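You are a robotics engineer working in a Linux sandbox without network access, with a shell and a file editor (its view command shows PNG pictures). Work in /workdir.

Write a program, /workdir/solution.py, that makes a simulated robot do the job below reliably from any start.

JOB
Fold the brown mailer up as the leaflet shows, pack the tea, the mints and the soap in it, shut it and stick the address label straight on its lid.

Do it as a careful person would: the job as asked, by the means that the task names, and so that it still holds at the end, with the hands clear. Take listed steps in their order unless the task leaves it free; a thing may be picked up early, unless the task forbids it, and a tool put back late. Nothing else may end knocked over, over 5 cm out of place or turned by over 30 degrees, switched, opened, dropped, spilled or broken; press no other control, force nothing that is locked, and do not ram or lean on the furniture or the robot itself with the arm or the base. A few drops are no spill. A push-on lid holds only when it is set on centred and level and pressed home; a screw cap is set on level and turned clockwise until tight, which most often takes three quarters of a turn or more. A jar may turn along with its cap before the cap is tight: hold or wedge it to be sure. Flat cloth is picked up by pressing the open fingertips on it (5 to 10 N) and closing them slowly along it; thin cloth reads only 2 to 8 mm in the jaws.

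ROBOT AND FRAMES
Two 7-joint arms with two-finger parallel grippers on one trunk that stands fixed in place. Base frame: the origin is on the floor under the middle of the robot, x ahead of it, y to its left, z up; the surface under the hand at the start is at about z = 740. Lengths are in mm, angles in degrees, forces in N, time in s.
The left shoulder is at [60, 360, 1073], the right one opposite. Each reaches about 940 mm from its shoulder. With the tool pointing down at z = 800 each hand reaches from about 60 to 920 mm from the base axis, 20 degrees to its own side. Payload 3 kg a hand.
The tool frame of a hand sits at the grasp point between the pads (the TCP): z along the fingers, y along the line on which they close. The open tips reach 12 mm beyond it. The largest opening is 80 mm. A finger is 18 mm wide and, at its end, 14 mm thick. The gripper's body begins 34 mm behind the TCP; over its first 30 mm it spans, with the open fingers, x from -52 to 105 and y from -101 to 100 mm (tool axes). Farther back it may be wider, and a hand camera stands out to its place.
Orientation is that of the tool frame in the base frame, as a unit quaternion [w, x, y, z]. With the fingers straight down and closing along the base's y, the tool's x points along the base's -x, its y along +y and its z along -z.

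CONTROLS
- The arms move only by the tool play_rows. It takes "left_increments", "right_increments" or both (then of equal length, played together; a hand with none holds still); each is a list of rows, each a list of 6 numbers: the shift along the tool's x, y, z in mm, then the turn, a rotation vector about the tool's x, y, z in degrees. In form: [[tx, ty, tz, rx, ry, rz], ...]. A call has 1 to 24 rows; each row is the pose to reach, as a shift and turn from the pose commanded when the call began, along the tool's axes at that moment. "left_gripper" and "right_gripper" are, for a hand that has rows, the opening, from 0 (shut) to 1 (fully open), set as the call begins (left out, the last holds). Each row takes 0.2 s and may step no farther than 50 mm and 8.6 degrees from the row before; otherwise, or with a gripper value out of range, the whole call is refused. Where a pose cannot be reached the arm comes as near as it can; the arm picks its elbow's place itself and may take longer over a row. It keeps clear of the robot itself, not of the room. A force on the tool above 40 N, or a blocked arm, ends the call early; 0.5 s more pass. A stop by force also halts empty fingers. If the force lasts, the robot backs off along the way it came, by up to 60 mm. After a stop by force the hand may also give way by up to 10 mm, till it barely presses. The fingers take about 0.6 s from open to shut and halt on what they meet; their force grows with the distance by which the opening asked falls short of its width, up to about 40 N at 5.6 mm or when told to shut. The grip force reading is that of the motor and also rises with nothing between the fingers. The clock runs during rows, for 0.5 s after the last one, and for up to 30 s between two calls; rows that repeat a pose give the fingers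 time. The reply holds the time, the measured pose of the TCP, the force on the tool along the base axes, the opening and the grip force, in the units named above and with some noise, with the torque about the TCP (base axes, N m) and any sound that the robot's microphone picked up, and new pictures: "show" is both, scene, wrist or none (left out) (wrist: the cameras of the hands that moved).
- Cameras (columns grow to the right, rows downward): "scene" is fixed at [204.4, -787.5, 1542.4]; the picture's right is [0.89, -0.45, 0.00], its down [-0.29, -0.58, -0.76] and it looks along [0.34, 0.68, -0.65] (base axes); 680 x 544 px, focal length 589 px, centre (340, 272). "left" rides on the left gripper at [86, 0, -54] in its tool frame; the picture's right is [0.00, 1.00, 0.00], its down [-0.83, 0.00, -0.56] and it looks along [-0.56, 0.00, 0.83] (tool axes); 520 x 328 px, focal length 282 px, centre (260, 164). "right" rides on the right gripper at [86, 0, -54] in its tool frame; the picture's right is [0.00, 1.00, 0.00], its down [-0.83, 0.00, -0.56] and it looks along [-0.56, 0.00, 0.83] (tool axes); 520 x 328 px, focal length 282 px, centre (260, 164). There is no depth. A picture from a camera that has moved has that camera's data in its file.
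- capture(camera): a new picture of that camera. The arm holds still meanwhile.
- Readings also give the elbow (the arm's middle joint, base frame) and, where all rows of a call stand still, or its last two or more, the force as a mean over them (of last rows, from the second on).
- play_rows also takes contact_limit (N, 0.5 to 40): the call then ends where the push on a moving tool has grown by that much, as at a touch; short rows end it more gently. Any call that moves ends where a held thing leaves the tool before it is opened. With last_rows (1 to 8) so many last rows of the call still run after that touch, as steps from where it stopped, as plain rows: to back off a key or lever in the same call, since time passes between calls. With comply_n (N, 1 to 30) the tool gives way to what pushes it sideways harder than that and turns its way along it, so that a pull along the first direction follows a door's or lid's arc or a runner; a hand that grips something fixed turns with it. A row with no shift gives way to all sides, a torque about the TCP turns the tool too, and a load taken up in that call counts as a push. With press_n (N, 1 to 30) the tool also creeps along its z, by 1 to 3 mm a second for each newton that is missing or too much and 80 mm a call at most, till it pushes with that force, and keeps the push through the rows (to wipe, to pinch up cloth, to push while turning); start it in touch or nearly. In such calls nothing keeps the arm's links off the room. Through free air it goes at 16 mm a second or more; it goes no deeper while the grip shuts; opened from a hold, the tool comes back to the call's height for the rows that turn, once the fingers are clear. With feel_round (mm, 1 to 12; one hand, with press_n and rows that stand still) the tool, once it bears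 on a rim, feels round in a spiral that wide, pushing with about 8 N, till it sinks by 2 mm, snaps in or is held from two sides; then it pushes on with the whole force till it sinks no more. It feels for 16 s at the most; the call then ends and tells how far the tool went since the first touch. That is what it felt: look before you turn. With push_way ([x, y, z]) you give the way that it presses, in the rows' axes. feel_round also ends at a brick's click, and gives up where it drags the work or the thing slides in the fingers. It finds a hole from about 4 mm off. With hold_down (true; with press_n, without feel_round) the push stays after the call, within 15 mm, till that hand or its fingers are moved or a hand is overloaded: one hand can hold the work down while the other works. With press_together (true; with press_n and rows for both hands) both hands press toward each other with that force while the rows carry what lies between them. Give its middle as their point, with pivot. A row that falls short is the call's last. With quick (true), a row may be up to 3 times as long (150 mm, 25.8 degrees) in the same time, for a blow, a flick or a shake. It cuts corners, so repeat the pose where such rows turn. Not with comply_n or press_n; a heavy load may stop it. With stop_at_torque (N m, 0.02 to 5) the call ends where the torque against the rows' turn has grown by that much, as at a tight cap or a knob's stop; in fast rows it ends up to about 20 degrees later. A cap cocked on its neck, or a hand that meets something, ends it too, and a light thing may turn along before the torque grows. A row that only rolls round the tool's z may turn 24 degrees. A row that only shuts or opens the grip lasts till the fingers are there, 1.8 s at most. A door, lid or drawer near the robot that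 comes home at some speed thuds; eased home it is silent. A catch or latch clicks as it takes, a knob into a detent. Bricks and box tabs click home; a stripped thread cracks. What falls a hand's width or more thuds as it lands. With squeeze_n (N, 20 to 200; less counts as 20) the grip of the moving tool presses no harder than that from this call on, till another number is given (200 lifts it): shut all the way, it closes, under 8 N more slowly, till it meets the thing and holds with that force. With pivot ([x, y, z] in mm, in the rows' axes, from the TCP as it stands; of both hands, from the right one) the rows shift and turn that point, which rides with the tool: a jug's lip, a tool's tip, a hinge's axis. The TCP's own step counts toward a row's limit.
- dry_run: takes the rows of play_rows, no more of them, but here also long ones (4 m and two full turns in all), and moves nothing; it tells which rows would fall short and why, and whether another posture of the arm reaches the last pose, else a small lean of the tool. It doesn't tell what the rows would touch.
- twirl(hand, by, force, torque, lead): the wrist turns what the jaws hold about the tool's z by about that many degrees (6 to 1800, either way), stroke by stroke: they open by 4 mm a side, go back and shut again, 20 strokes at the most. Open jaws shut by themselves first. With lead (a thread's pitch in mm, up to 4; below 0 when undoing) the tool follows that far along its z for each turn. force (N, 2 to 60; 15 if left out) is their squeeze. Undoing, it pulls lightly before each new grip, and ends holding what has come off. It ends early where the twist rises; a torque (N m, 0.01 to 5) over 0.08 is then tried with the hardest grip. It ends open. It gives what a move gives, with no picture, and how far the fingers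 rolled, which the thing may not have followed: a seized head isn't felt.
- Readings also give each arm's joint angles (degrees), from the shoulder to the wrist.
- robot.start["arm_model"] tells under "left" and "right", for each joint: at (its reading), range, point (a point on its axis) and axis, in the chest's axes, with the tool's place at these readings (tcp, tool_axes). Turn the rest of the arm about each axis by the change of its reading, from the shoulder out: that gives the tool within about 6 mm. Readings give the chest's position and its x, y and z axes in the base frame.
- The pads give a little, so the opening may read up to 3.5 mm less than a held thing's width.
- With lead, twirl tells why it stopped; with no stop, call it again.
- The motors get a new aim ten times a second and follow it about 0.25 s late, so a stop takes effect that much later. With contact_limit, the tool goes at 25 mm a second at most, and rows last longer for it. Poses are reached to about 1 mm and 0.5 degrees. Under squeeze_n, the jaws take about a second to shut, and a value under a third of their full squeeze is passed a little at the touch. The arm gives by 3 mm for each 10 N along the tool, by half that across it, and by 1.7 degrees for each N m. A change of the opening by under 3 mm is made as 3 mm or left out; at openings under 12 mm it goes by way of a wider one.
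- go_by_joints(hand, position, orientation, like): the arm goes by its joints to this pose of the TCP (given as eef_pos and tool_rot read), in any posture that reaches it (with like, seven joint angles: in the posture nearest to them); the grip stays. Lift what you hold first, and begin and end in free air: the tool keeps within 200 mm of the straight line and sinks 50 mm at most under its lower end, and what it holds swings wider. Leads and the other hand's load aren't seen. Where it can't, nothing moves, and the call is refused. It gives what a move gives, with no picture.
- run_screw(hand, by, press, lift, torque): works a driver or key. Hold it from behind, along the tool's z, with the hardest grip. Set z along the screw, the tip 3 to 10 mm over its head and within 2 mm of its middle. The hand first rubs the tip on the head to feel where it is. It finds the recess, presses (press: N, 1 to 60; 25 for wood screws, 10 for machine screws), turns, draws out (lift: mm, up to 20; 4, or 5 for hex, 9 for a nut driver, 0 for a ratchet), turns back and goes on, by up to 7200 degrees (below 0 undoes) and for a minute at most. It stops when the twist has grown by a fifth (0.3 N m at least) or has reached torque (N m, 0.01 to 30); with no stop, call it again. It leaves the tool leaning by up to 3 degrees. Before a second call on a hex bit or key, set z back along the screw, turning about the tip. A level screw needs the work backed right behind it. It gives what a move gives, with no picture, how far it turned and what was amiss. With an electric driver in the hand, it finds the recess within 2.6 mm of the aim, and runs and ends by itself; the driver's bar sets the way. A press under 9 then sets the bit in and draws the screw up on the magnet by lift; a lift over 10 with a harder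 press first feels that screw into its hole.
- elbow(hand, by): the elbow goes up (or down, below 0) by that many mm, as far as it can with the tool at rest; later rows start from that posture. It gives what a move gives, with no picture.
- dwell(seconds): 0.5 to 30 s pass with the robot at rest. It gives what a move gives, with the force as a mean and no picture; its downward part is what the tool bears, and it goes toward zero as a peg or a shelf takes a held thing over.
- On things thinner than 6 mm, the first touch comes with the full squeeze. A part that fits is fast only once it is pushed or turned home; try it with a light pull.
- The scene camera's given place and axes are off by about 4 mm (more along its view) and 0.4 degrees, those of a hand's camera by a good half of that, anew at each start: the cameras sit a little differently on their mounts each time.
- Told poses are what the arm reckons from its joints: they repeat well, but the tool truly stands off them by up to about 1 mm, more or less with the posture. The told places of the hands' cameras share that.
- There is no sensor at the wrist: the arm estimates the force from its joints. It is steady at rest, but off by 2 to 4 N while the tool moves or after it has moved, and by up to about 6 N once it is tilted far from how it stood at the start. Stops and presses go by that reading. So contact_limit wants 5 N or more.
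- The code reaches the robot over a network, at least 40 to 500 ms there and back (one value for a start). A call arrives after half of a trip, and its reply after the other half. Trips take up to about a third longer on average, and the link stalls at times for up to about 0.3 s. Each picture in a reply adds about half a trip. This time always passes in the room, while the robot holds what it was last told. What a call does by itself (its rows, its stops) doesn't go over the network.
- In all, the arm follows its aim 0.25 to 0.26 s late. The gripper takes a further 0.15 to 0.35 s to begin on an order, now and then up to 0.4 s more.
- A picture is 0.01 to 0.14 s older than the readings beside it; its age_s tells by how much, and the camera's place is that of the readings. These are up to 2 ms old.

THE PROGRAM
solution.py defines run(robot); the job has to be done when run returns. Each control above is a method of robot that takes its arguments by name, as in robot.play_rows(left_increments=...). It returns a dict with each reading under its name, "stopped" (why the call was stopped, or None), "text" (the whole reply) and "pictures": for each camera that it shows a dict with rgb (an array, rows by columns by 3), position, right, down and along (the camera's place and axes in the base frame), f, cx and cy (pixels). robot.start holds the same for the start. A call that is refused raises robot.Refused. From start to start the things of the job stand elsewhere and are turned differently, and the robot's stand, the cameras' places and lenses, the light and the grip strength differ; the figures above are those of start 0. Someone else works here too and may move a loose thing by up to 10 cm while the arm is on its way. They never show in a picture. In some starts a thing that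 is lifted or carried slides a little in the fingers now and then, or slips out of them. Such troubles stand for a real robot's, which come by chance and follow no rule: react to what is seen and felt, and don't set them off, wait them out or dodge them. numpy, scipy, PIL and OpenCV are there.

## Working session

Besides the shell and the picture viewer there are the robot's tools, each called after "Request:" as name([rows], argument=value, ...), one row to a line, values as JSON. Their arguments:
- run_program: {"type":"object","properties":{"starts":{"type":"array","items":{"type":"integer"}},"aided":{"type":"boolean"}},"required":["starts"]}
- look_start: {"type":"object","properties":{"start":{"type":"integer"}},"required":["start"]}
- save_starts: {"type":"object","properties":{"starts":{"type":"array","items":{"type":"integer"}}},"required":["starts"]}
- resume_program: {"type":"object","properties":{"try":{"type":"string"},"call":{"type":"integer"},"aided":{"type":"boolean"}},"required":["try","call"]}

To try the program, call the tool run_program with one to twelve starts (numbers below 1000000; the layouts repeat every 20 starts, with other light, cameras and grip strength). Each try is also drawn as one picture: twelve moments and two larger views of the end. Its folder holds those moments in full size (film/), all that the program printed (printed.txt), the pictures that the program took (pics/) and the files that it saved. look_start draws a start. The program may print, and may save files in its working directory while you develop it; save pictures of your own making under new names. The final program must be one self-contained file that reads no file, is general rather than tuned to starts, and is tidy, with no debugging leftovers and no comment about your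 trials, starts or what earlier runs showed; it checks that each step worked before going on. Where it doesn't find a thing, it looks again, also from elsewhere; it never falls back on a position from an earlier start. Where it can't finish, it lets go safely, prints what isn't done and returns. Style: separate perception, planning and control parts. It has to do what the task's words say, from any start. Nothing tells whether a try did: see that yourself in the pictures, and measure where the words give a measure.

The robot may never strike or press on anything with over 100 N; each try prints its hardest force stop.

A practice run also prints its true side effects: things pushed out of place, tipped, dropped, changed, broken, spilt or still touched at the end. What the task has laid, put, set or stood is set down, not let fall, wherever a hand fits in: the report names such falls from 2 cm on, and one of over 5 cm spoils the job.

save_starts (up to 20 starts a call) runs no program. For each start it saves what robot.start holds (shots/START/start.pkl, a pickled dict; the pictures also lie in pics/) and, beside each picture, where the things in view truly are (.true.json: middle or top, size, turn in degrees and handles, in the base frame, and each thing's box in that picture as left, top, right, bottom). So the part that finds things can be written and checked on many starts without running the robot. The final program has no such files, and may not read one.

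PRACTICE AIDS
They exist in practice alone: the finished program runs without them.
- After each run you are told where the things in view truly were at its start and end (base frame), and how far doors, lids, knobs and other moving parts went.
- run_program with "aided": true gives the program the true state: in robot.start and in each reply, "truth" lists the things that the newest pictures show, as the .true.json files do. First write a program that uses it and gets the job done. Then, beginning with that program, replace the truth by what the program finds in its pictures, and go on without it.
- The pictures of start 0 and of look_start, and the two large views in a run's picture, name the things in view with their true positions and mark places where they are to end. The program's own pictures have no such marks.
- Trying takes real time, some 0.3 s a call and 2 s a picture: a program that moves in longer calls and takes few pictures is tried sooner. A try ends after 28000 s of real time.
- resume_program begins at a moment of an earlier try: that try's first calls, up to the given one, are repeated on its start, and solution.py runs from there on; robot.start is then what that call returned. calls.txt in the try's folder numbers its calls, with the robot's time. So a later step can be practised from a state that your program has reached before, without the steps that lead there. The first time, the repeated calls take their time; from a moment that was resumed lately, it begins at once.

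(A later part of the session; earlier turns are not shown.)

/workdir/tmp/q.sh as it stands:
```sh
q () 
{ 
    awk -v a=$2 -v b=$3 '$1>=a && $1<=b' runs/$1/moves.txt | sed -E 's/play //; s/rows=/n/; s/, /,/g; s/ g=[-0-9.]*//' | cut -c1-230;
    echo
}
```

```bash
cd /workdir; cat src/30_perception.py
```

```text
# ======================================================================================
# Perception
# ======================================================================================

# Colours as (ln red/green, ln blue/green), counted from that of the table in the same picture.
TABLE_CHROMA = vec(-0.25, -0.09)
CHROMAS = {'table': (0, 0), 'card': (0.41, -0.13), 'grey': (0.22, 0.15), 'tea': (-0.42, -0.12),
           'mints': (-0.28, 0.55), 'soap': (0.68, 0.32)}
# How far a camera may sit from its told place: shift, then turn, in its own axes.
MOUNT_SPREAD = vec(2.5, 2.5, 4, 0.25, 0.25, 0.25)
# The share of a hand camera's rows, from the top, that never shows its own fingers.
FINGER_FREE = 0.73
# Edges are measured in pixels as they would be from this distance, however near the camera is.
FIT_DISTANCE = 450

Fit = namedtuple('Fit', 'thing edges share doubt')


def filled(mask):
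    """Each patch of the mask made convex, so that print leaves no holes in it."""
    solid = cv2.medianBlur(mask.astype(np.uint8), 3)
    outlines = cv2.findContours(cv2.morphologyEx(solid, cv2.MORPH_CLOSE, np.ones((5, 5))), cv2.RETR_EXTERNAL, cv2.CHAIN_APPROX_SIMPLE)[0]
    for outline in outlines:
        cv2.fillConvexPoly(solid, cv2.convexHull(outline), 1)
    return solid > 0


class View:
    """One picture, sorted into colours. mounts holds the corrections to the cameras' told places."""

    def __init__(self, camera, picture, mounts):
        self.camera, self.mounts = camera, mounts
        self.told = pose(picture['position'], np.array([picture[axis] for axis in ('right', 'down', 'along')]).T)
        self.focal, self.centre = picture['f'], vec(picture['cx'], picture['cy']) - 0.5
        rgb = cv2.GaussianBlur(np.asarray(picture['rgb'], np.float32), (0, 0), 0.7) + 2
        self.shape = rgb.shape[:2]
        chroma = np.log(rgb[..., ::2] / rgb[..., 1:2])
        table, level = TABLE_CHROMA, 120
        for reach in (0.14, 0.1, 0.07):
            near = np.linalg.norm(chroma[::3, ::3] - table, axis=-1) < reach
            if near.mean() > 0.02:
                table, level = np.median(chroma[::3, ::3][near], 0), np.median(rgb[::3, ::3, 1][near])
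        self.chroma, self.light = chroma - table.astype(np.float32), rgb[..., 1] / np.float32(level)
        nearest = np.argmin([((self.chroma - colour) ** 2).sum(-1) for colour in CHROMAS.values()], 0)
        self.colours = {name: (nearest == i) & (self.light > 0.15) for i, name in enumerate(CHROMAS)}
        grey = nearest == list(CHROMAS).index('grey')
        grey[int(FINGER_FREE * len(grey)):] = False
        self.colours.update(grey=grey & (self.light > 0.75), dark=grey & (self.light < 0.75), white=grey & (self.light > 1.05))
        for name in ITEM_SIZES:
            self.colours[name] = filled(self.colours[name])
            self.colours['table'] &= ~self.colours[name]

    def confine(self, room):
        """Drops the card's colour where it shows the floor or the leaflet's drawings."""
        points = self.on_level(np.indices(self.shape)[::-1].reshape(2, -1).T, TABLE)
        self.colours['card'] &= ((room.inland(points) > 10) & (room.read(room.leaflet_map, points) > 0)).reshape(self.shape)
        return self

    def frame(self, mount=None):
        mount = self.mounts[self.camera] if mount is None else mount
        return self.told @ pose(mount[:3], rot_vec(mount[3:]))

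    def project(self, points, mount=None):
        local = moved(np.linalg.inv(self.frame(mount)), points)
        return self.centre + self.focal * local[..., :2] / np.maximum(local[..., 2:], 1)

    def on_level(self, pixels, height):
        frame = self.frame()
        rays = lifted((pixels - self.centre) / self.focal, 1) @ frame[:3, :3].T
        return frame[:3, 3] + rays * (height - frame[2, 3]) / np.minimum(rays[:, 2:], -1e-3)

    def holds(self, pixels):
        return ((pixels >= 0) & (pixels <= (self.shape[1] - 1, self.shape[0] - 1))).all(-1)

    def read(self, image, pixels):
        """The image at the nearest pixels; 0 outside the picture."""
        inside = self.holds(pixels)
        index = np.where(inside[..., None], pixels + 0.5, 0).astype(int)
        return image[index[..., 1], index[..., 0]] * inside

    def contrast(self, colour):
        """An image that is about 1 on the colour and 0 on what it is told from."""
        if colour == 'white':
            return self.light
        if colour in ITEM_SIZES:
            return self.colours[colour].astype(np.float32)
        way = np.array(CHROMAS[colour], np.float32)
        return self.chroma @ (way / (way @ way))

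    def ground(self, colour):
        """Where the picture shows what a thing of this colour stands out from."""
        if colour == 'white':
            return self.colours['table'] | self.colours['card'] | self.colours['dark']
        return self.colours['table'] | (self.colours['card'] & (colour in ITEM_SIZES))

    def evidence(self, colour):
        return self.colours[colour].astype(np.int8) - self.ground(colour)

    def silhouette(self, thing, colour):
        mask = np.zeros(self.shape, np.uint8)
        for name, frame in thing.frames().items():
            part = thing.parts[name]
            if part.colour == colour:
                low, high = (self.project(moved(frame, lifted(part.outline, z))) for z in (part.low, part.high))
                walls = np.stack([low, np.roll(low, 1, 0), np.roll(high, 1, 0), high], 1)
                for face in (low, high, *walls):
                    cv2.fillPoly(mask, [np.round(face.clip(-9999, 9999) * 16).astype(np.int32)], 1, shift=4)
        return mask


def best_place(thing, views, around, yaws):
    """Coarse search for the place at which the thing's slabs, with their middle near a point, fall on their own colours."""
    frames, spots = thing.local_frames(), {}
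    spacing = math.sqrt(sum(cv2.contourArea(part.outline.astype(np.float32)) for part in thing.parts.values()) / 250)
    for name, part in thing.parts.items():
        axes = [np.arange(low + (high - low) % spacing / 2, high, spacing) for low, high in zip(part.outline.min(0), part.outline.max(0))]
        inner = [p for p in itertools.product(*axes) if cv2.pointPolygonTest(part.outline.astype(np.float32), p, False) > 0]
        heights = np.resize((part.high, part.low), len(inner))
        spots.setdefault(part.colour, []).extend(moved(frames[name], np.c_[np.reshape(inner, (-1, 2)), heights]))
    middle = np.vstack(list(spots.values())).mean(0) * (1, 1, 0)
    evidence = [(view, spots[colour] - middle, view.evidence(colour)) for view in views for colour in spots]
    steps = np.linspace(-1, 1, 9)
    centre, reach, turn = around[:2], 3.5 * spacing, yaws[1] - yaws[0]
    for _ in range(3):
        shifts = lifted(centre + reach * np.array(list(itertools.product(steps, steps))), TABLE)
        scores = np.array([sum(view.read(image, view.project(shifts[:, None] + points @ rot_z(yaw).T)).sum(1)
                               for view, points, image in evidence) for yaw in yaws])
        row, column = np.unravel_index(scores.argmax(), scores.shape)
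        centre, yaw = shifts[column, :2], yaws[row]
        reach, yaws, turn = reach / 2.5, yaw + turn * steps, turn / 2.5
    return vec(*centre - (rot_z(yaw) @ middle)[:2], wrapped(yaw))


def best_angle(thing, views, hinge):
    """The hinge's angle at which the mailer's silhouette explains the pictures best; in doubt, the one it has."""
    evidence = [view.evidence('card') for view in views]

    def score(angle):
        guess = thing.like(angles={hinge: angle})
        return (sum(int(image[view.silhouette(guess, 'card') > 0].sum()) for view, image in zip(views, evidence))
                - abs(angle - thing.angles.get(hinge, 0)) / 2)
    coarse = max(range(-6, 91, 12), key=score)
    return float(max(range(coarse - 9, coarse + 10, 3), key=score))


def match_edges(thing, view, colour, reach):
    """Where the picture shows the silhouette's edges: (part, its points, normals, pixels found) for each part."""
    mask, contrast = view.silhouette(thing, colour), view.contrast(colour)
    offsets = np.arange(-reach - 2.5, reach + 2.6, 0.5)
    matches = []
    for name, frame in thing.frames().items():
        part = thing.parts[name]
        if part.colour != colour:
            continue
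        flat, direction = along_outline(part.outline, 4)
        low, high = (view.project(moved(frame, lifted(flat, z))) for z in (part.low, part.high))
        tangent = view.project(moved(frame, lifted(flat + direction, part.high))) - high
        zoom = max(1, FIT_DISTANCE / np.linalg.norm(moved(frame, (*flat.mean(0), part.high)) - view.told[:3, 3]))
        normal = zoom * tangent[:, ::-1] * (1, -1) / (np.linalg.norm(tangent, axis=1, keepdims=True) + 1e-9)
        for way in (normal, -normal):
            upper = ((high - low) * way).sum(1) >= 0
            pixel = np.where(upper[:, None], high, low)
            line = pixel[:, None] + offsets[:, None] * way[:, None]
            free = view.holds(line).all(1) & (view.read(mask, pixel + 2 * way) + view.read(mask, pixel + 4 * way) == 0)
            free &= view.read(mask, pixel - 3 * way) > 0
            if not free.any():
                continue
            line = line[free].astype(np.float32)
            profile = cv2.remap(contrast, line[..., 0], line[..., 1], cv2.INTER_LINEAR)
            own, ground = view.read(view.colours[colour], line), view.read(view.ground(colour), line)
            drop = np.where(own[:, :-10] & ground[:, 10:], profile[:, 3:-7] - profile[:, 7:-3], 0)
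            around = drop.argmax(1)[:, None] + np.arange(11)
            window = np.take_along_axis(profile, around, 1)
            inner, outer = window[:, :2].mean(1, keepdims=True), window[:, -2:].mean(1, keepdims=True)
            cover = ((window - outer) / np.maximum(inner - outer, 0.1)).clip(0, 1).sum(1)
            offset = offsets[around[:, 0]] + 0.5 * (cover - 0.5)
            clear = drop.max(1) > 0.2
            wrong = ~clear & (own.all(1) | ground.all(1))
            points = np.c_[flat, np.where(upper, part.high, part.low)][free]
            found = pixel[free] + np.where(clear, offset, np.nan)[:, None] * way[free]
            matches.append((name, points[clear | wrong], way[free][clear | wrong] / zoom ** 2, found[clear | wrong]))
    return matches


def fit_edges(thing, views, colour, hinges=(), calibrate=False):
    """Refines the thing's place and named hinges, and the cameras' mounts if asked, by its edges.

    edges counts the points of its edges in plain sight, share is the part of them that lie where the result
    has them, and doubt is how far the thing could be off, in mm.
    """
    mounts = views[0].mounts
    cameras = sorted({view.camera for view in views}) if calibrate else []
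    own = 3 + len(hinges)
    values = np.r_[thing.place, [thing.angles.get(name, 0) for name in hinges], *[mounts[c] for c in cameras]]
    expected = np.r_[values[:own], np.zeros(6 * len(cameras))]
    spread = np.r_[50, 50, 30, [15] * len(hinges), np.tile(MOUNT_SPREAD, len(cameras))]

    def guess(values):
        return thing.like(values[:3], zip(hinges, values[3:own]))

    def misses(values, matches):
        frames, tried = guess(values).frames(), dict(zip(cameras, values[own:].reshape(-1, 6)))
        return np.concatenate([[]] + [((view.project(moved(frames[name], points), tried.get(view.camera)) - found) * way).sum(1)
                                      for view, (name, points, way, found) in matches])

    for reach, tolerance in ((9, 5), (6, 2.5), (3, 1.2), (2, 0.8), (2, 0.8)):
        matches = [(view, match) for view in views for match in match_edges(guess(values), view, colour, reach)]
        miss = misses(values, matches)
        seen = ~np.isnan(miss)
        slopes = np.array([misses(values + step, matches) - miss for step in 0.01 * np.eye(len(values))]).T[seen] / 0.01
        change = np.zeros(len(values))
        for _ in range(4):
            weight = 0.25 / (1 + ((miss[seen] + slopes @ change) / tolerance) ** 2) ** 2
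            information = slopes.T * weight @ slopes + np.diag(spread ** -2.0)
            change = -np.linalg.solve(information, slopes.T * weight @ miss[seen] + (values - expected) / spread ** 2)
        values = values + change
        mounts.update(zip(cameras, values[own:].reshape(-1, 6)))
    size = np.ptp(thing.outline_points()[:, :2], axis=0).max() / 2
    doubt = np.sqrt(np.diag(np.linalg.inv(information))[:3]) * (1, 1, math.radians(size))
    return Fit(guess(values), len(miss), np.sum(abs(miss) < 1.5) / max(len(miss), 20), doubt.max())


def from_above_map(views, images, height):
    """The sum of the views' images, laid over CELLS on a level above the table."""
    points = lifted(CELLS.reshape(-1, 2), TABLE + height)
    return sum(view.read(image, view.project(points)).astype(int) for view, image in zip(views, images)).reshape(CELLS.shape[:2])


def patches(mask, least_area):
    """The cells of each solid patch in a mask over CELLS, the largest first."""
    mask = cv2.morphologyEx(mask.astype(np.uint8), cv2.MORPH_CLOSE, np.ones((3, 3)))
    count, labels, stats, _ = cv2.connectedComponentsWithStats(cv2.morphologyEx(mask, cv2.MORPH_OPEN, np.ones((3, 3))))
    areas = stats[:, cv2.CC_STAT_AREA] * CELL ** 2
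    return [labels == i for i in sorted(range(1, count), key=lambda i: -areas[i]) if areas[i] > least_area]


def hull_of(masks):
    hull = np.zeros(CELLS.shape[:2], np.uint8)
    if masks:
        cv2.fillConvexPoly(hull, cv2.convexHull(np.argwhere(np.any(masks, 0))[:, ::-1].astype(np.int32)), 1)
    return hull > 0


def read_room(views):
    """The table is what shows its colour; the leaflet is the largest pale patch that hides it from every view."""
    bare, pale = (from_above_map(views, [view.colours[colour] for view in views], 0) > 0 for colour in ('table', 'grey'))
    table = hull_of(patches(bare, 10000))
    return Room(table, hull_of(patches(pale & table & ~bare, 10000)[:1]))


def trusted(fit):
    return fit is not None and fit.share > 0.6 and fit.doubt < 2


def search(thing, views, colour, room, yaws=np.arange(-180, 180, 10)):
    """Looks for the thing all over the table; gives the best fit, or None."""
    frames = thing.local_frames()
    height = np.mean([moved(frames[name], (*part.outline.mean(0), part.high))[2]
                      for name, part in thing.parts.items() if part.colour == colour])
    votes = from_above_map(views, [view.evidence(colour) for view in views], height)
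    fits = [fit_edges(thing.like(best_place(thing, views, CELLS[patch].mean(0), yaws)), views, colour)
            for patch in patches((votes > 0) & (room.inland_map > -30) & (room.leaflet_map > 20), 800)[:2]]
    return max(fits, key=lambda fit: fit.share, default=None)


def refound(thing, views, colour, room):
    """The thing where it was, else wherever it now is; None if the views don't show it."""
    fit = fit_edges(thing, views, colour) if thing.place is not None else None
    fit = fit if trusted(fit) else search(thing, views, colour, room)
    return fit.thing if trusted(fit) else None


def read_hinges(mailer, views, hinges):
    for _ in range(2):
        for hinge in hinges:
            mailer = mailer.like(angles={hinge: best_angle(mailer, views, hinge)})
        mailer = fit_edges(mailer, views, 'card').thing
    return fit_edges(mailer, views, 'card', hinges)


def read_mailer(shapes, views, room, hinges):
    """The mailer in whichever of the shapes fits best, with the named hinges measured; None if none fits."""
    fits = [read_hinges(shape, views, hinges) for shape in shapes]
    if max(fit.share for fit in fits) < 0.85:
        found = [search(shape, views, 'card', room, shape.place[2] + np.arange(-60, 61, 10)) for shape in shapes]
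        fits += [read_hinges(fit.thing, views, hinges) for fit in found if fit]
    best = max(fits, key=lambda fit: fit.share)
    return best.thing if trusted(best) else None


def lies_inside(name, mailer, views):
    """Whether the item's colour shows on a level within the open box."""
    points = moved(mailer.frame, lifted(np.mgrid[-92:93:4, -56:57:4].reshape(2, -1).T, CARD + ITEM_SIZES[name][2]))
    return max(view.read(view.colours[name], view.project(points)).sum() for view in views) * 16 > 600


def label_shows(label, views):
    """Whether one of the views shows the label where it is thought to be."""
    part = label.parts['label']
    points = moved(label.frame, lifted(part.outline.mean(0) + np.mgrid[-26:27:4, -36:37:4].reshape(2, -1).T, part.high))
    return max(view.read(view.colours['white'], view.project(points)).mean() for view in views) > 0.4


class Eyes:
    def __init__(self, robot):
        self.robot = robot
        self.mounts = {hand: np.zeros(6) for hand in HANDS}

    def view(self, hand):
        return View(hand, self.robot.capture(camera=hand)['pictures'][hand], self.mounts)
```

```bash
cd /workdir; . tmp/q.sh; q 077_start42 161 214 | sed -E 's/ oF=\[[^]]*\]//' | cut -c1-170; q 077_start42 422 434 | sed -E 's/ oF=\[[^]]*\]//' | cut -c1-170; grep -n "refound\|picked" runs/077_start42/log.txt | cut -c1-150 | head -20
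```

```text
161 go_b l n0 p=[460.0,422.2,899.9] F=[-2.1,-2.1,0.7] w=80.0 q=[-40,7,39,138,-28,64,-138] | 
162 go_b l n0 p=[448.9,389.4,845.6] F=[-0.9,-0.9,0.5] w=80.0 q=[-60,22,60,140,-41,61,-160] | 
163 go_b l n0 p=[477.0,348.5,870.1] F=[-0.9,-0.1,0.4] w=80.0 q=[-81,37,82,143,-56,59,-182] | 
164 l n3 p=[477.6,348.1,799.4] F=[-0.9,-1.4,0.0] w=67.9 q=[-68,42,66,140,-65,54,-176] | 
166 l n9 p=[477.8,347.2,759.4] F=[-0.7,-0.6,0.7] w=67.9 q=[-62,46,58,138,-71,51,-173] | 
167 l n4 p=[477.9,347.4,759.4] F=[-0.6,-0.5,0.5] w=44.5 q=[-62,46,58,138,-71,51,-173] | 
168 l n5 p=[478.9,348.4,869.4] F=[-0.4,-0.2,-1.6] w=44.5 q=[-80,36,82,142,-54,58,-183] | tea@476,351,860,134
169 go_b l n0 p=[628.5,416.0,888.8] F=[0.6,-0.1,-1.1] w=44.5 q=[-47,23,41,127,-42,33,-125] | tea@629,417,879,-152
170 go_b l n0 p=[768.6,487.4,1168.1] F=[0.7,1.0,0.3] w=44.5 q=[-19,10,7,111,-32,8,-64] | tea@776,488,1162,-69
171 go_b l n0 p=[673.7,564.5,942.7] F=[0.1,-0.2,-1.2] w=32.8 q=[9,22,-27,116,-10,30,-4] | tea@698,616,750,-33
172 l n3 p=[674.0,564.5,943.4] F=[0.4,0.5,-0.9] w=44.9 q=[9,22,-27,116,-10,30,-4] | 
173 l n3 p=[664.2,546.3,999.2] F=[-0.2,0.4,-2.3] w=44.9 q=[12,15,-28,117,-14,37,-2] | 
174 l n1 p=[664.2,546.3,999.3] F=[-0.1,0.3,-2.1] w=44.9 q=[12,15,-28,117,-14,37,-2] | 
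175 go_b l n0 p=[487.8,382.1,1128.2] F=[1.2,-0.2,-0.7] w=44.9 q=[-2,-23,-1,134,0,69,-92] | 
178 go_b l n0 p=[427.5,479.3,1054.9] F=[0.3,-0.8,-0.3] w=44.9 q=[30,-36,-42,146,-31,68,-126] | 
179 go_b l n0 p=[365.4,423.0,867.0] F=[-0.3,-0.5,-0.1] w=44.9 q=[64,-48,-84,159,-62,65,-159] | 
180 l n3 p=[366.0,423.0,796.9] F=[0.6,-1.4,0.9] w=64.0 q=[78,-46,-104,157,-74,56,-153] | 
182 l n9 p=[364.7,423.7,756.5] F=[-0.3,-0.3,0.0] w=64.0 q=[86,-50,-114,154,-81,54,-150] | 
183 l n4 p=[364.7,423.7,756.7] F=[-0.3,-0.2,0.3] w=41.7 q=[86,-49,-114,154,-81,54,-150] | 
184 l n5 p=[365.0,423.8,867.6] F=[-0.3,-0.8,-0.5] w=41.7 q=[63,-47,-83,159,-61,64,-160] | mints@364,424,860,-15
186 go_b l n0 p=[305.8,464.2,857.6] F=[-0.1,-2.4,-1.1] w=41.7 q=[61,-18,-84,157,-29,63,-101] | mints@301,465,851,71
188 go_b l n0 p=[290.7,480.4,858.5] F=[-0.5,-1.1,1.2] w=41.7 q=[59,-5,-83,156,-13,63,-71] | mints@286,480,852,110
189 go_b l n0 p=[286.3,497.8,859.5] F=[-1.6,-1.0,0.7] w=41.7 q=[58,6,-84,154,0,63,-38] | mints@281,496,854,158
190 go_b l n0 p=[332.2,629.6,866.6] F=[0.2,-1.2,-0.7] w=41.7 q=[55,61,-86,149,64,62,82] | mints@331,630,859,-14
191 l n5 p=[332.5,628.8,766.6] F=[0.6,-0.3,-0.2] w=41.7 q=[44,64,-67,146,79,53,78] | mints@331,629,759,-14
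192 l n5 p=[332.4,629.2,757.7] F=[0.8,0.3,-0.5] w=41.7 q=[43,65,-66,145,80,52,77] | mints@331,630,750,-14
193 l n4 p=[332.4,629.1,757.1] F=[0.8,0.5,0.5] w=50.7 q=[43,65,-66,145,80,52,77] | 
194 l n6 p=[332.4,629.1,866.8] F=[-0.5,-1.4,-0.6] w=50.7 q=[55,61,-86,149,64,61,82] | 
195 go_b l n0 p=[333.4,584.7,845.0] F=[-0.1,-0.7,-0.5] w=50.7 q=[35,33,-75,143,45,68,41] | 
196 go_b l n0 p=[351.4,596.5,923.2] F=[1.9,-0.2,0.7] w=50.7 q=[14,8,-63,137,28,77,-1] | 
197 go_b l n0 p=[487.6,382.7,1129.1] F=[0.8,0.9,-0.3] w=50.7 q=[-2,-23,-1,134,0,69,-93] | 
200 go_b l n0 p=[394.8,209.9,1040.5] F=[0.1,0.4,0.2] w=50.7 q=[-18,-37,35,152,37,66,-118] | 
201 go_b l n0 p=[320.0,247.1,870.0] F=[0.0,-0.8,-0.2] w=50.7 q=[-41,-49,75,170,76,62,-145] | 
202 l n3 p=[320.8,246.4,799.7] F=[0.3,0.0,1.0] w=69.4 q=[-60,-41,99,166,90,52,-156] | 
204 l n9 p=[321.2,247.5,759.5] F=[0.2,0.1,0.5] w=69.4 q=[-71,-45,113,162,99,52,-163] | 
205 l n4 p=[321.2,247.6,759.7] F=[0.2,-0.1,0.8] w=47.6 q=[-71,-45,113,162,99,52,-163] | 
206 l n5 p=[321.0,247.9,869.5] F=[0.1,0.0,0.1] w=47.6 q=[-41,-46,74,170,74,60,-146] | soap@320,246,857,-114
207 go_b l n0 p=[519.7,302.4,977.9] F=[-0.2,-1.3,0.1] w=47.6 q=[-38,-10,43,143,27,45,-43] | soap@519,300,963,-30
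208 go_b l n0 p=[629.2,627.6,870.0] F=[1.1,0.8,-0.6] w=47.6 q=[-31,27,7,116,-22,31,61] | soap@630,630,855,68
209 l n5 p=[628.8,628.0,774.4] F=[0.2,-0.1,-0.9] w=47.6 q=[-28,39,2,113,-26,21,66] | soap@630,630,759,68
210 l n3 p=[623.8,616.5,832.9] F=[-1.1,0.4,-0.8] w=47.6 q=[-28,30,4,117,-24,26,64] | soap@625,619,818,68
211 l n7 p=[624.1,616.9,969.3] F=[0.1,0.7,-1.7] w=47.6 q=[-30,15,7,116,-16,41,56] | soap@625,619,954,68
212 go_b l n0 p=[537.7,438.8,1099.8] F=[-0.5,-0.7,-0.2] w=37.1 q=[-12,-13,2,130,3,61,-59] | soap@521,433,750,-19
213 go_b l n0 p=[487.2,382.5,1128.4] F=[0.9,0.1,-1.2] w=0.0 q=[-4,-23,1,134,0,69,-93] | 

423 go_b l n0 p=[473.3,76.8,1238.6] F=[1.6,1.3,0.4] w=35.5 q=[19,-32,15,141,-8,28,-14] | 
424 go_b l n0 p=[351.7,18.1,947.3] F=[-0.3,0.2,0.3] w=35.5 q=[36,-8,15,151,-15,30,64] | 
425 l n5 p=[385.8,17.5,847.5] F=[-0.7,0.0,0.0] w=35.5 q=[34,11,10,146,-36,18,78] | 
427 l n4 p=[398.1,18.1,788.9] F=[1.1,-0.2,0.1] w=35.5 q=[40,22,1,141,-47,11,87] | 
428 l n3 p=[398.2,18.0,788.9] F=[1.0,-0.8,0.4] w=47.6 q=[40,22,2,141,-46,12,87] | 
429 l n4 p=[385.5,17.9,847.7] F=[1.3,0.7,0.6] w=47.6 q=[35,11,9,146,-35,18,77] | 
430 l n7 p=[386.1,17.2,971.3] F=[0.4,-0.7,-0.6] w=47.6 q=[34,-7,14,146,-13,35,58] | 
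431 go_b l n0 p=[508.3,138.7,1179.0] F=[0.7,1.1,-0.5] w=47.6 q=[18,-24,12,135,-19,46,-25] | 
432 go_b l n0 p=[487.9,382.5,1129.2] F=[0.4,-1.2,0.1] w=47.6 q=[-2,-23,-1,134,-1,69,-93] | 

17:   refound #165 tea [476.3 350.  134.3] [476.0, 350.0, 750.0] 134.0
18:  picked #168 tea left [476.3 350.  134.3] [476.0, 351.0, 860.0] 134.0 44.5
23:   refound #181 mints [362.4 424.3 165.2] [364.0, 424.0, 749.0] -14.0
24:  picked #184 mints left [362.4 424.3 165.2] [364.0, 424.0, 860.0] -15.0 41.7
28:   refound #203 soap [319.9 245.6  66.1] [320.0, 245.0, 750.0] -113.0
29:  picked #206 soap left [319.9 245.6  66.1] [320.0, 246.0, 857.0] -114.0 47.6
73:   refound #450 tea None [698.0, 616.0, 750.0] -33.0
74:   refound #473 tea None [698.0, 616.0, 750.0] -33.0
75:   refound #496 tea None [698.0, 616.0, 750.0] -33.0
76:   refound #519 tea None [698.0, 616.0, 750.0] -33.0
82:   refound #544 tea None [698.0, 616.0, 750.0] -33.0
83:   refound #567 tea None [698.0, 616.0, 750.0] -33.0
84:   refound #590 tea None [698.0, 616.0, 750.0] -33.0
85:   refound #613 tea None [698.0, 616.0, 750.0] -33.0
```

```bash
cd /workdir; cat mont; ls runs/077_start42/pics | grep png | tr '\n' ' ' | cut -c1-1800
```

```text
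#!/usr/bin/env python
import cv2,glob,numpy as np,sys
# mont RUN PATTERN COLS SCALE [LAST] [rot] [x0,y0,x1,y1]
a=sys.argv; F=sorted(glob.glob(f'/workdir/runs/{a[1]}*/pics/*{a[2]}.png'),key=lambda f:int(f.split('/')[-1].split('_')[0])); n=int(a[3]); s=float(a[4])
if len(a)>5: F=eval('F['+a[5]+']') if ':' in a[5] else [F[int(i)] for i in a[5].split(',')]
I=[]
for f in F:
    i=cv2.imread(f)
    if len(a)>7: x0,y0,x1,y1=map(int,a[7].split(',')); i=i[y0:y1,x0:x1]
    if len(a)>6: i=np.ascontiguousarray(np.rot90(i,int(a[6])))
    i=cv2.resize(i,None,fx=s,fy=s,interpolation=cv2.INTER_CUBIC); cv2.putText(i,f.split('/')[-1][:-4],(3,14),0,.45,(0,255,255)); I.append(i)
H=max(i.shape[0] for i in I); W=max(i.shape[1] for i in I); I=[np.pad(i,((0,H-i.shape[0]),(0,W-i.shape[1]),(0,0))) for i in I]
I+=[I[0]*0]*(-len(I)%n); cv2.imwrite('/workdir/tmp/a.png',np.vstack([np.hstack(I[k:k+n]) for k in range(0,len(I),n)]))
000_left.png 000_right.png 000_scene.png 005_left.png 008_left.png 011_left.png 013_left.png 016_right.png 018_right.png 021_right.png 023_right.png 030_left.png 047_left.png 061_left.png 062_right.png 068_left.png 081_left.png 082_right.png 088_left.png 104_left.png 112_left.png 124_left.png 125_right.png 130_right.png 145_right.png 157_left.png 158_right.png 163_right.png 176_right.png 183_right.png 192_left.png 193_right.png 199_left.png 211_left.png 212_right.png 217_left.png 235_left.png 236_right.png 241_left.png 253_left.png 254_right.png 259_left.png 269_left.png 270_right.png 274_right.png 288_left.png 289_right.png 292_left.png 293_right.png 295_left.png 296_right.png 305_left.png 306_right.png 327_left.png 328_right.png 331_left.png 339_left.png 340_right.png 344_left.png 375_left.png 376_right.png 379_left.png 386_left.png 388_right.png 392_right.png 415_left.png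 416_right.png 419_left.png 427_left.png 428_right.png 433_left.png 458_left.png 459_right.png 463_right.png 473_left.png 474_right.png 478_right.png 485_left.png 486_right.png 491_right.png 499_left.png 500_right.png 503_left.png 505_left.png 506_right.png 509_left.png 511_left.png 514_left.png 516_left.png 518_right.png 520_right.png 522_right.png 524_right.png 527_left.png 529_left.png 530_right.png 533_left.png 535_left.png 537_left.png 539_left.png 541_right.png 543_right.png 546_right.png 548_right.png 551_left.png 553_left.png 554_right.png 557_left.png 559_left.png 561_left.png 563_left.png 565_right.png 567_right.png 569_right.png 571_right.png 574_left.png 576_left.png 577_right.png 581_left.png 583_left.png 585_left.png 587_left.png 589_right.png 591_right.png 593_right.png 595_right.png 596_left.png 597_right.png 600_left.png 602_left.png 603_right.png 606_left.png 608_left.png 610_left.p
```

```bash
cd /workdir; ./sec 077_start59 "pack|take_label" 150 | tail -32; cat tmp/st.py; cat > tmp/t1.py <<'E'
import sys; sys.path.insert(0,'/workdir/tmp')
from st import *
E
ls dev tmp | tr '\n' ' ' | cut -c1-1500
```

```text
--- 077_start59
== pack_item #347 t=762
 slide #347 left merit 7 [411.2 22.4 -89. ] -> [ 440. 40. -180.]
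 #360 look [ 440.2 40.5 -180.3] base err [1.2 0.5 0.5] yaw -0.3 
 plan lid rl [ 440.2 40.5 -180.3] merit 13
 plan tea l [ 440.2 40.5 -180.3] merit 25
 plan tea l [ 440.2 40.5 -180.3] merit 25
 #381 look [ 440.3 40.2 -180.3] base err [1.3 0.2 0.5] yaw -0.3 
== pack_item #381 t=848
 plan mints l [ 440.3 40.2 -180.3] merit 25
 plan mints l [ 440.3 40.2 -180.3] merit 25
 #403 look [ 440. 40. -180.4] base err [ 1. -0. 0.5] yaw -0.4 
== pack_item #403 t=887
 plan soap l [ 440. 40. -180.4] merit 25
 #409 stopped in row 4 (left hand): the held thing left the tool
PRINT pack the soap: stopped in row 4 (left hand): the held thing left the tool
 #415 look [ 439.8 39.7 -180.4] base err [ 0.8 -0.3 0.5] yaw -0.4 
== pack_item #415 t=911
 plan soap l [ 439.8 39.7 -180.4] merit 25
 plan soap l [ 439.8 39.7 -180.4] merit 25
 #434 look [ 439.9 39.8 -180.3] base err [ 0.9 -0.2 0.5] yaw -0.3 
== take_label #462 t=1012
 plan 35 rl [ 441.7 44.8 -179.9] merit 17
PRINT take the label: the label has stayed on its feeder
 #476 look [ 442. 44.8 -179.7] base err [2. 0.8 0.5] yaw 0.3 
== take_label #476 t=1037
 plan 35 rl [ 442. 44.8 -179.7] merit 17
import sys,pickle,glob,os
os.chdir('/workdir/tmp'); sys.path.insert(0,'/workdir')
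from solution import *
import solution as S
def state(run,n):
    f=open(glob.glob(f'/workdir/runs/{run}*')[0]+'/states.pkl','rb')
    while (d:=pickle.load(f))['n']!=n: pass
    return load_state(d,None)
print=builtins.print
def why(leg,hand,place,R,n=2):
    for after in leg.afters:
        path=as_right(hand,frame_of(place)@leg.before@leg.path@after); idx,j=postures_at(path[:1],6); T=[j]
        if not len(j): print(hand,'no posture'); continue
        for k in range(len(path)): T.append(followed(T[-1],np.repeat(path[k:k+1],len(j),0)))
        T=np.stack(T[1:],1); d=np.abs(np.diff(T,axis=1,prepend=T[:,:1]))
        M=np.concatenate([T-JOINT_LOW,JOINT_HIGH-T,40-1.2*d],2); B=arm_balls(hand,T); c=arm_clearance(B,R,not leg.at_feeder)/2
        o=ball_gaps(B,arm_balls(OTHER[hand],PARKED)).min((-1,-2))/2
        M=np.concatenate([M,c[...,None],o[...,None]],2); m=M.min((1,2)); names=[f'q{i}{w}' for w in('lo','hi','jump') for i in range(1,8)]+['clear','other']
        for i in np.argsort(-m)[:n]:
            mm=M[i].min(0); o=np.argsort(mm)[:3]
            print('   ',hand[0],T[i,0].round(),[(names[a],int(mm[a]),int(M[i,:,a].argmin())) for a in o])
dev: fake.py fake2.py geo.py kin.py opt.py tail.py  tmp: a.png arm_old.py b.png body.py body2.py caps.py col.py dry2.pkl e1.py e10.py e11.py e12.py e13.py e14.py e15.py e2.py e3.py e4.py e5.py e6.py e7.py e8.py e9.py ed.py fk fkall.sh fksum.py gp.py lay.py lays.py lib0.py lib1.py log.txt maps.py mont.py moves.txt o.txt o1 o2 p1.py p2.py q.sh rect.py s1.py sc0.png sc12.png sc18.png sc6.png st.py sub.py sv.py t1.py t10.py t11.py t12.py t13.py t14.py t15.py t16.py t17.py t18.py t19.py t2.py t20.py t21.py t22.py t23.py t24.py t25.py t26.py t27.py t28.py t29.py t3.py t30.py t31.py t4.py t5.py t6.py t7.py t8.py t9.py top.txt truth.py wb_10.pkl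 wb_12.pkl wb_13.pkl wb_15.pkl wb_16.pkl wb_2.pkl wb_9.pkl why.py x1.py 
```

```bash
cd /workdir; ./mont 077_start42 left 3 0.8 -9:
```

```text
(no output)
```

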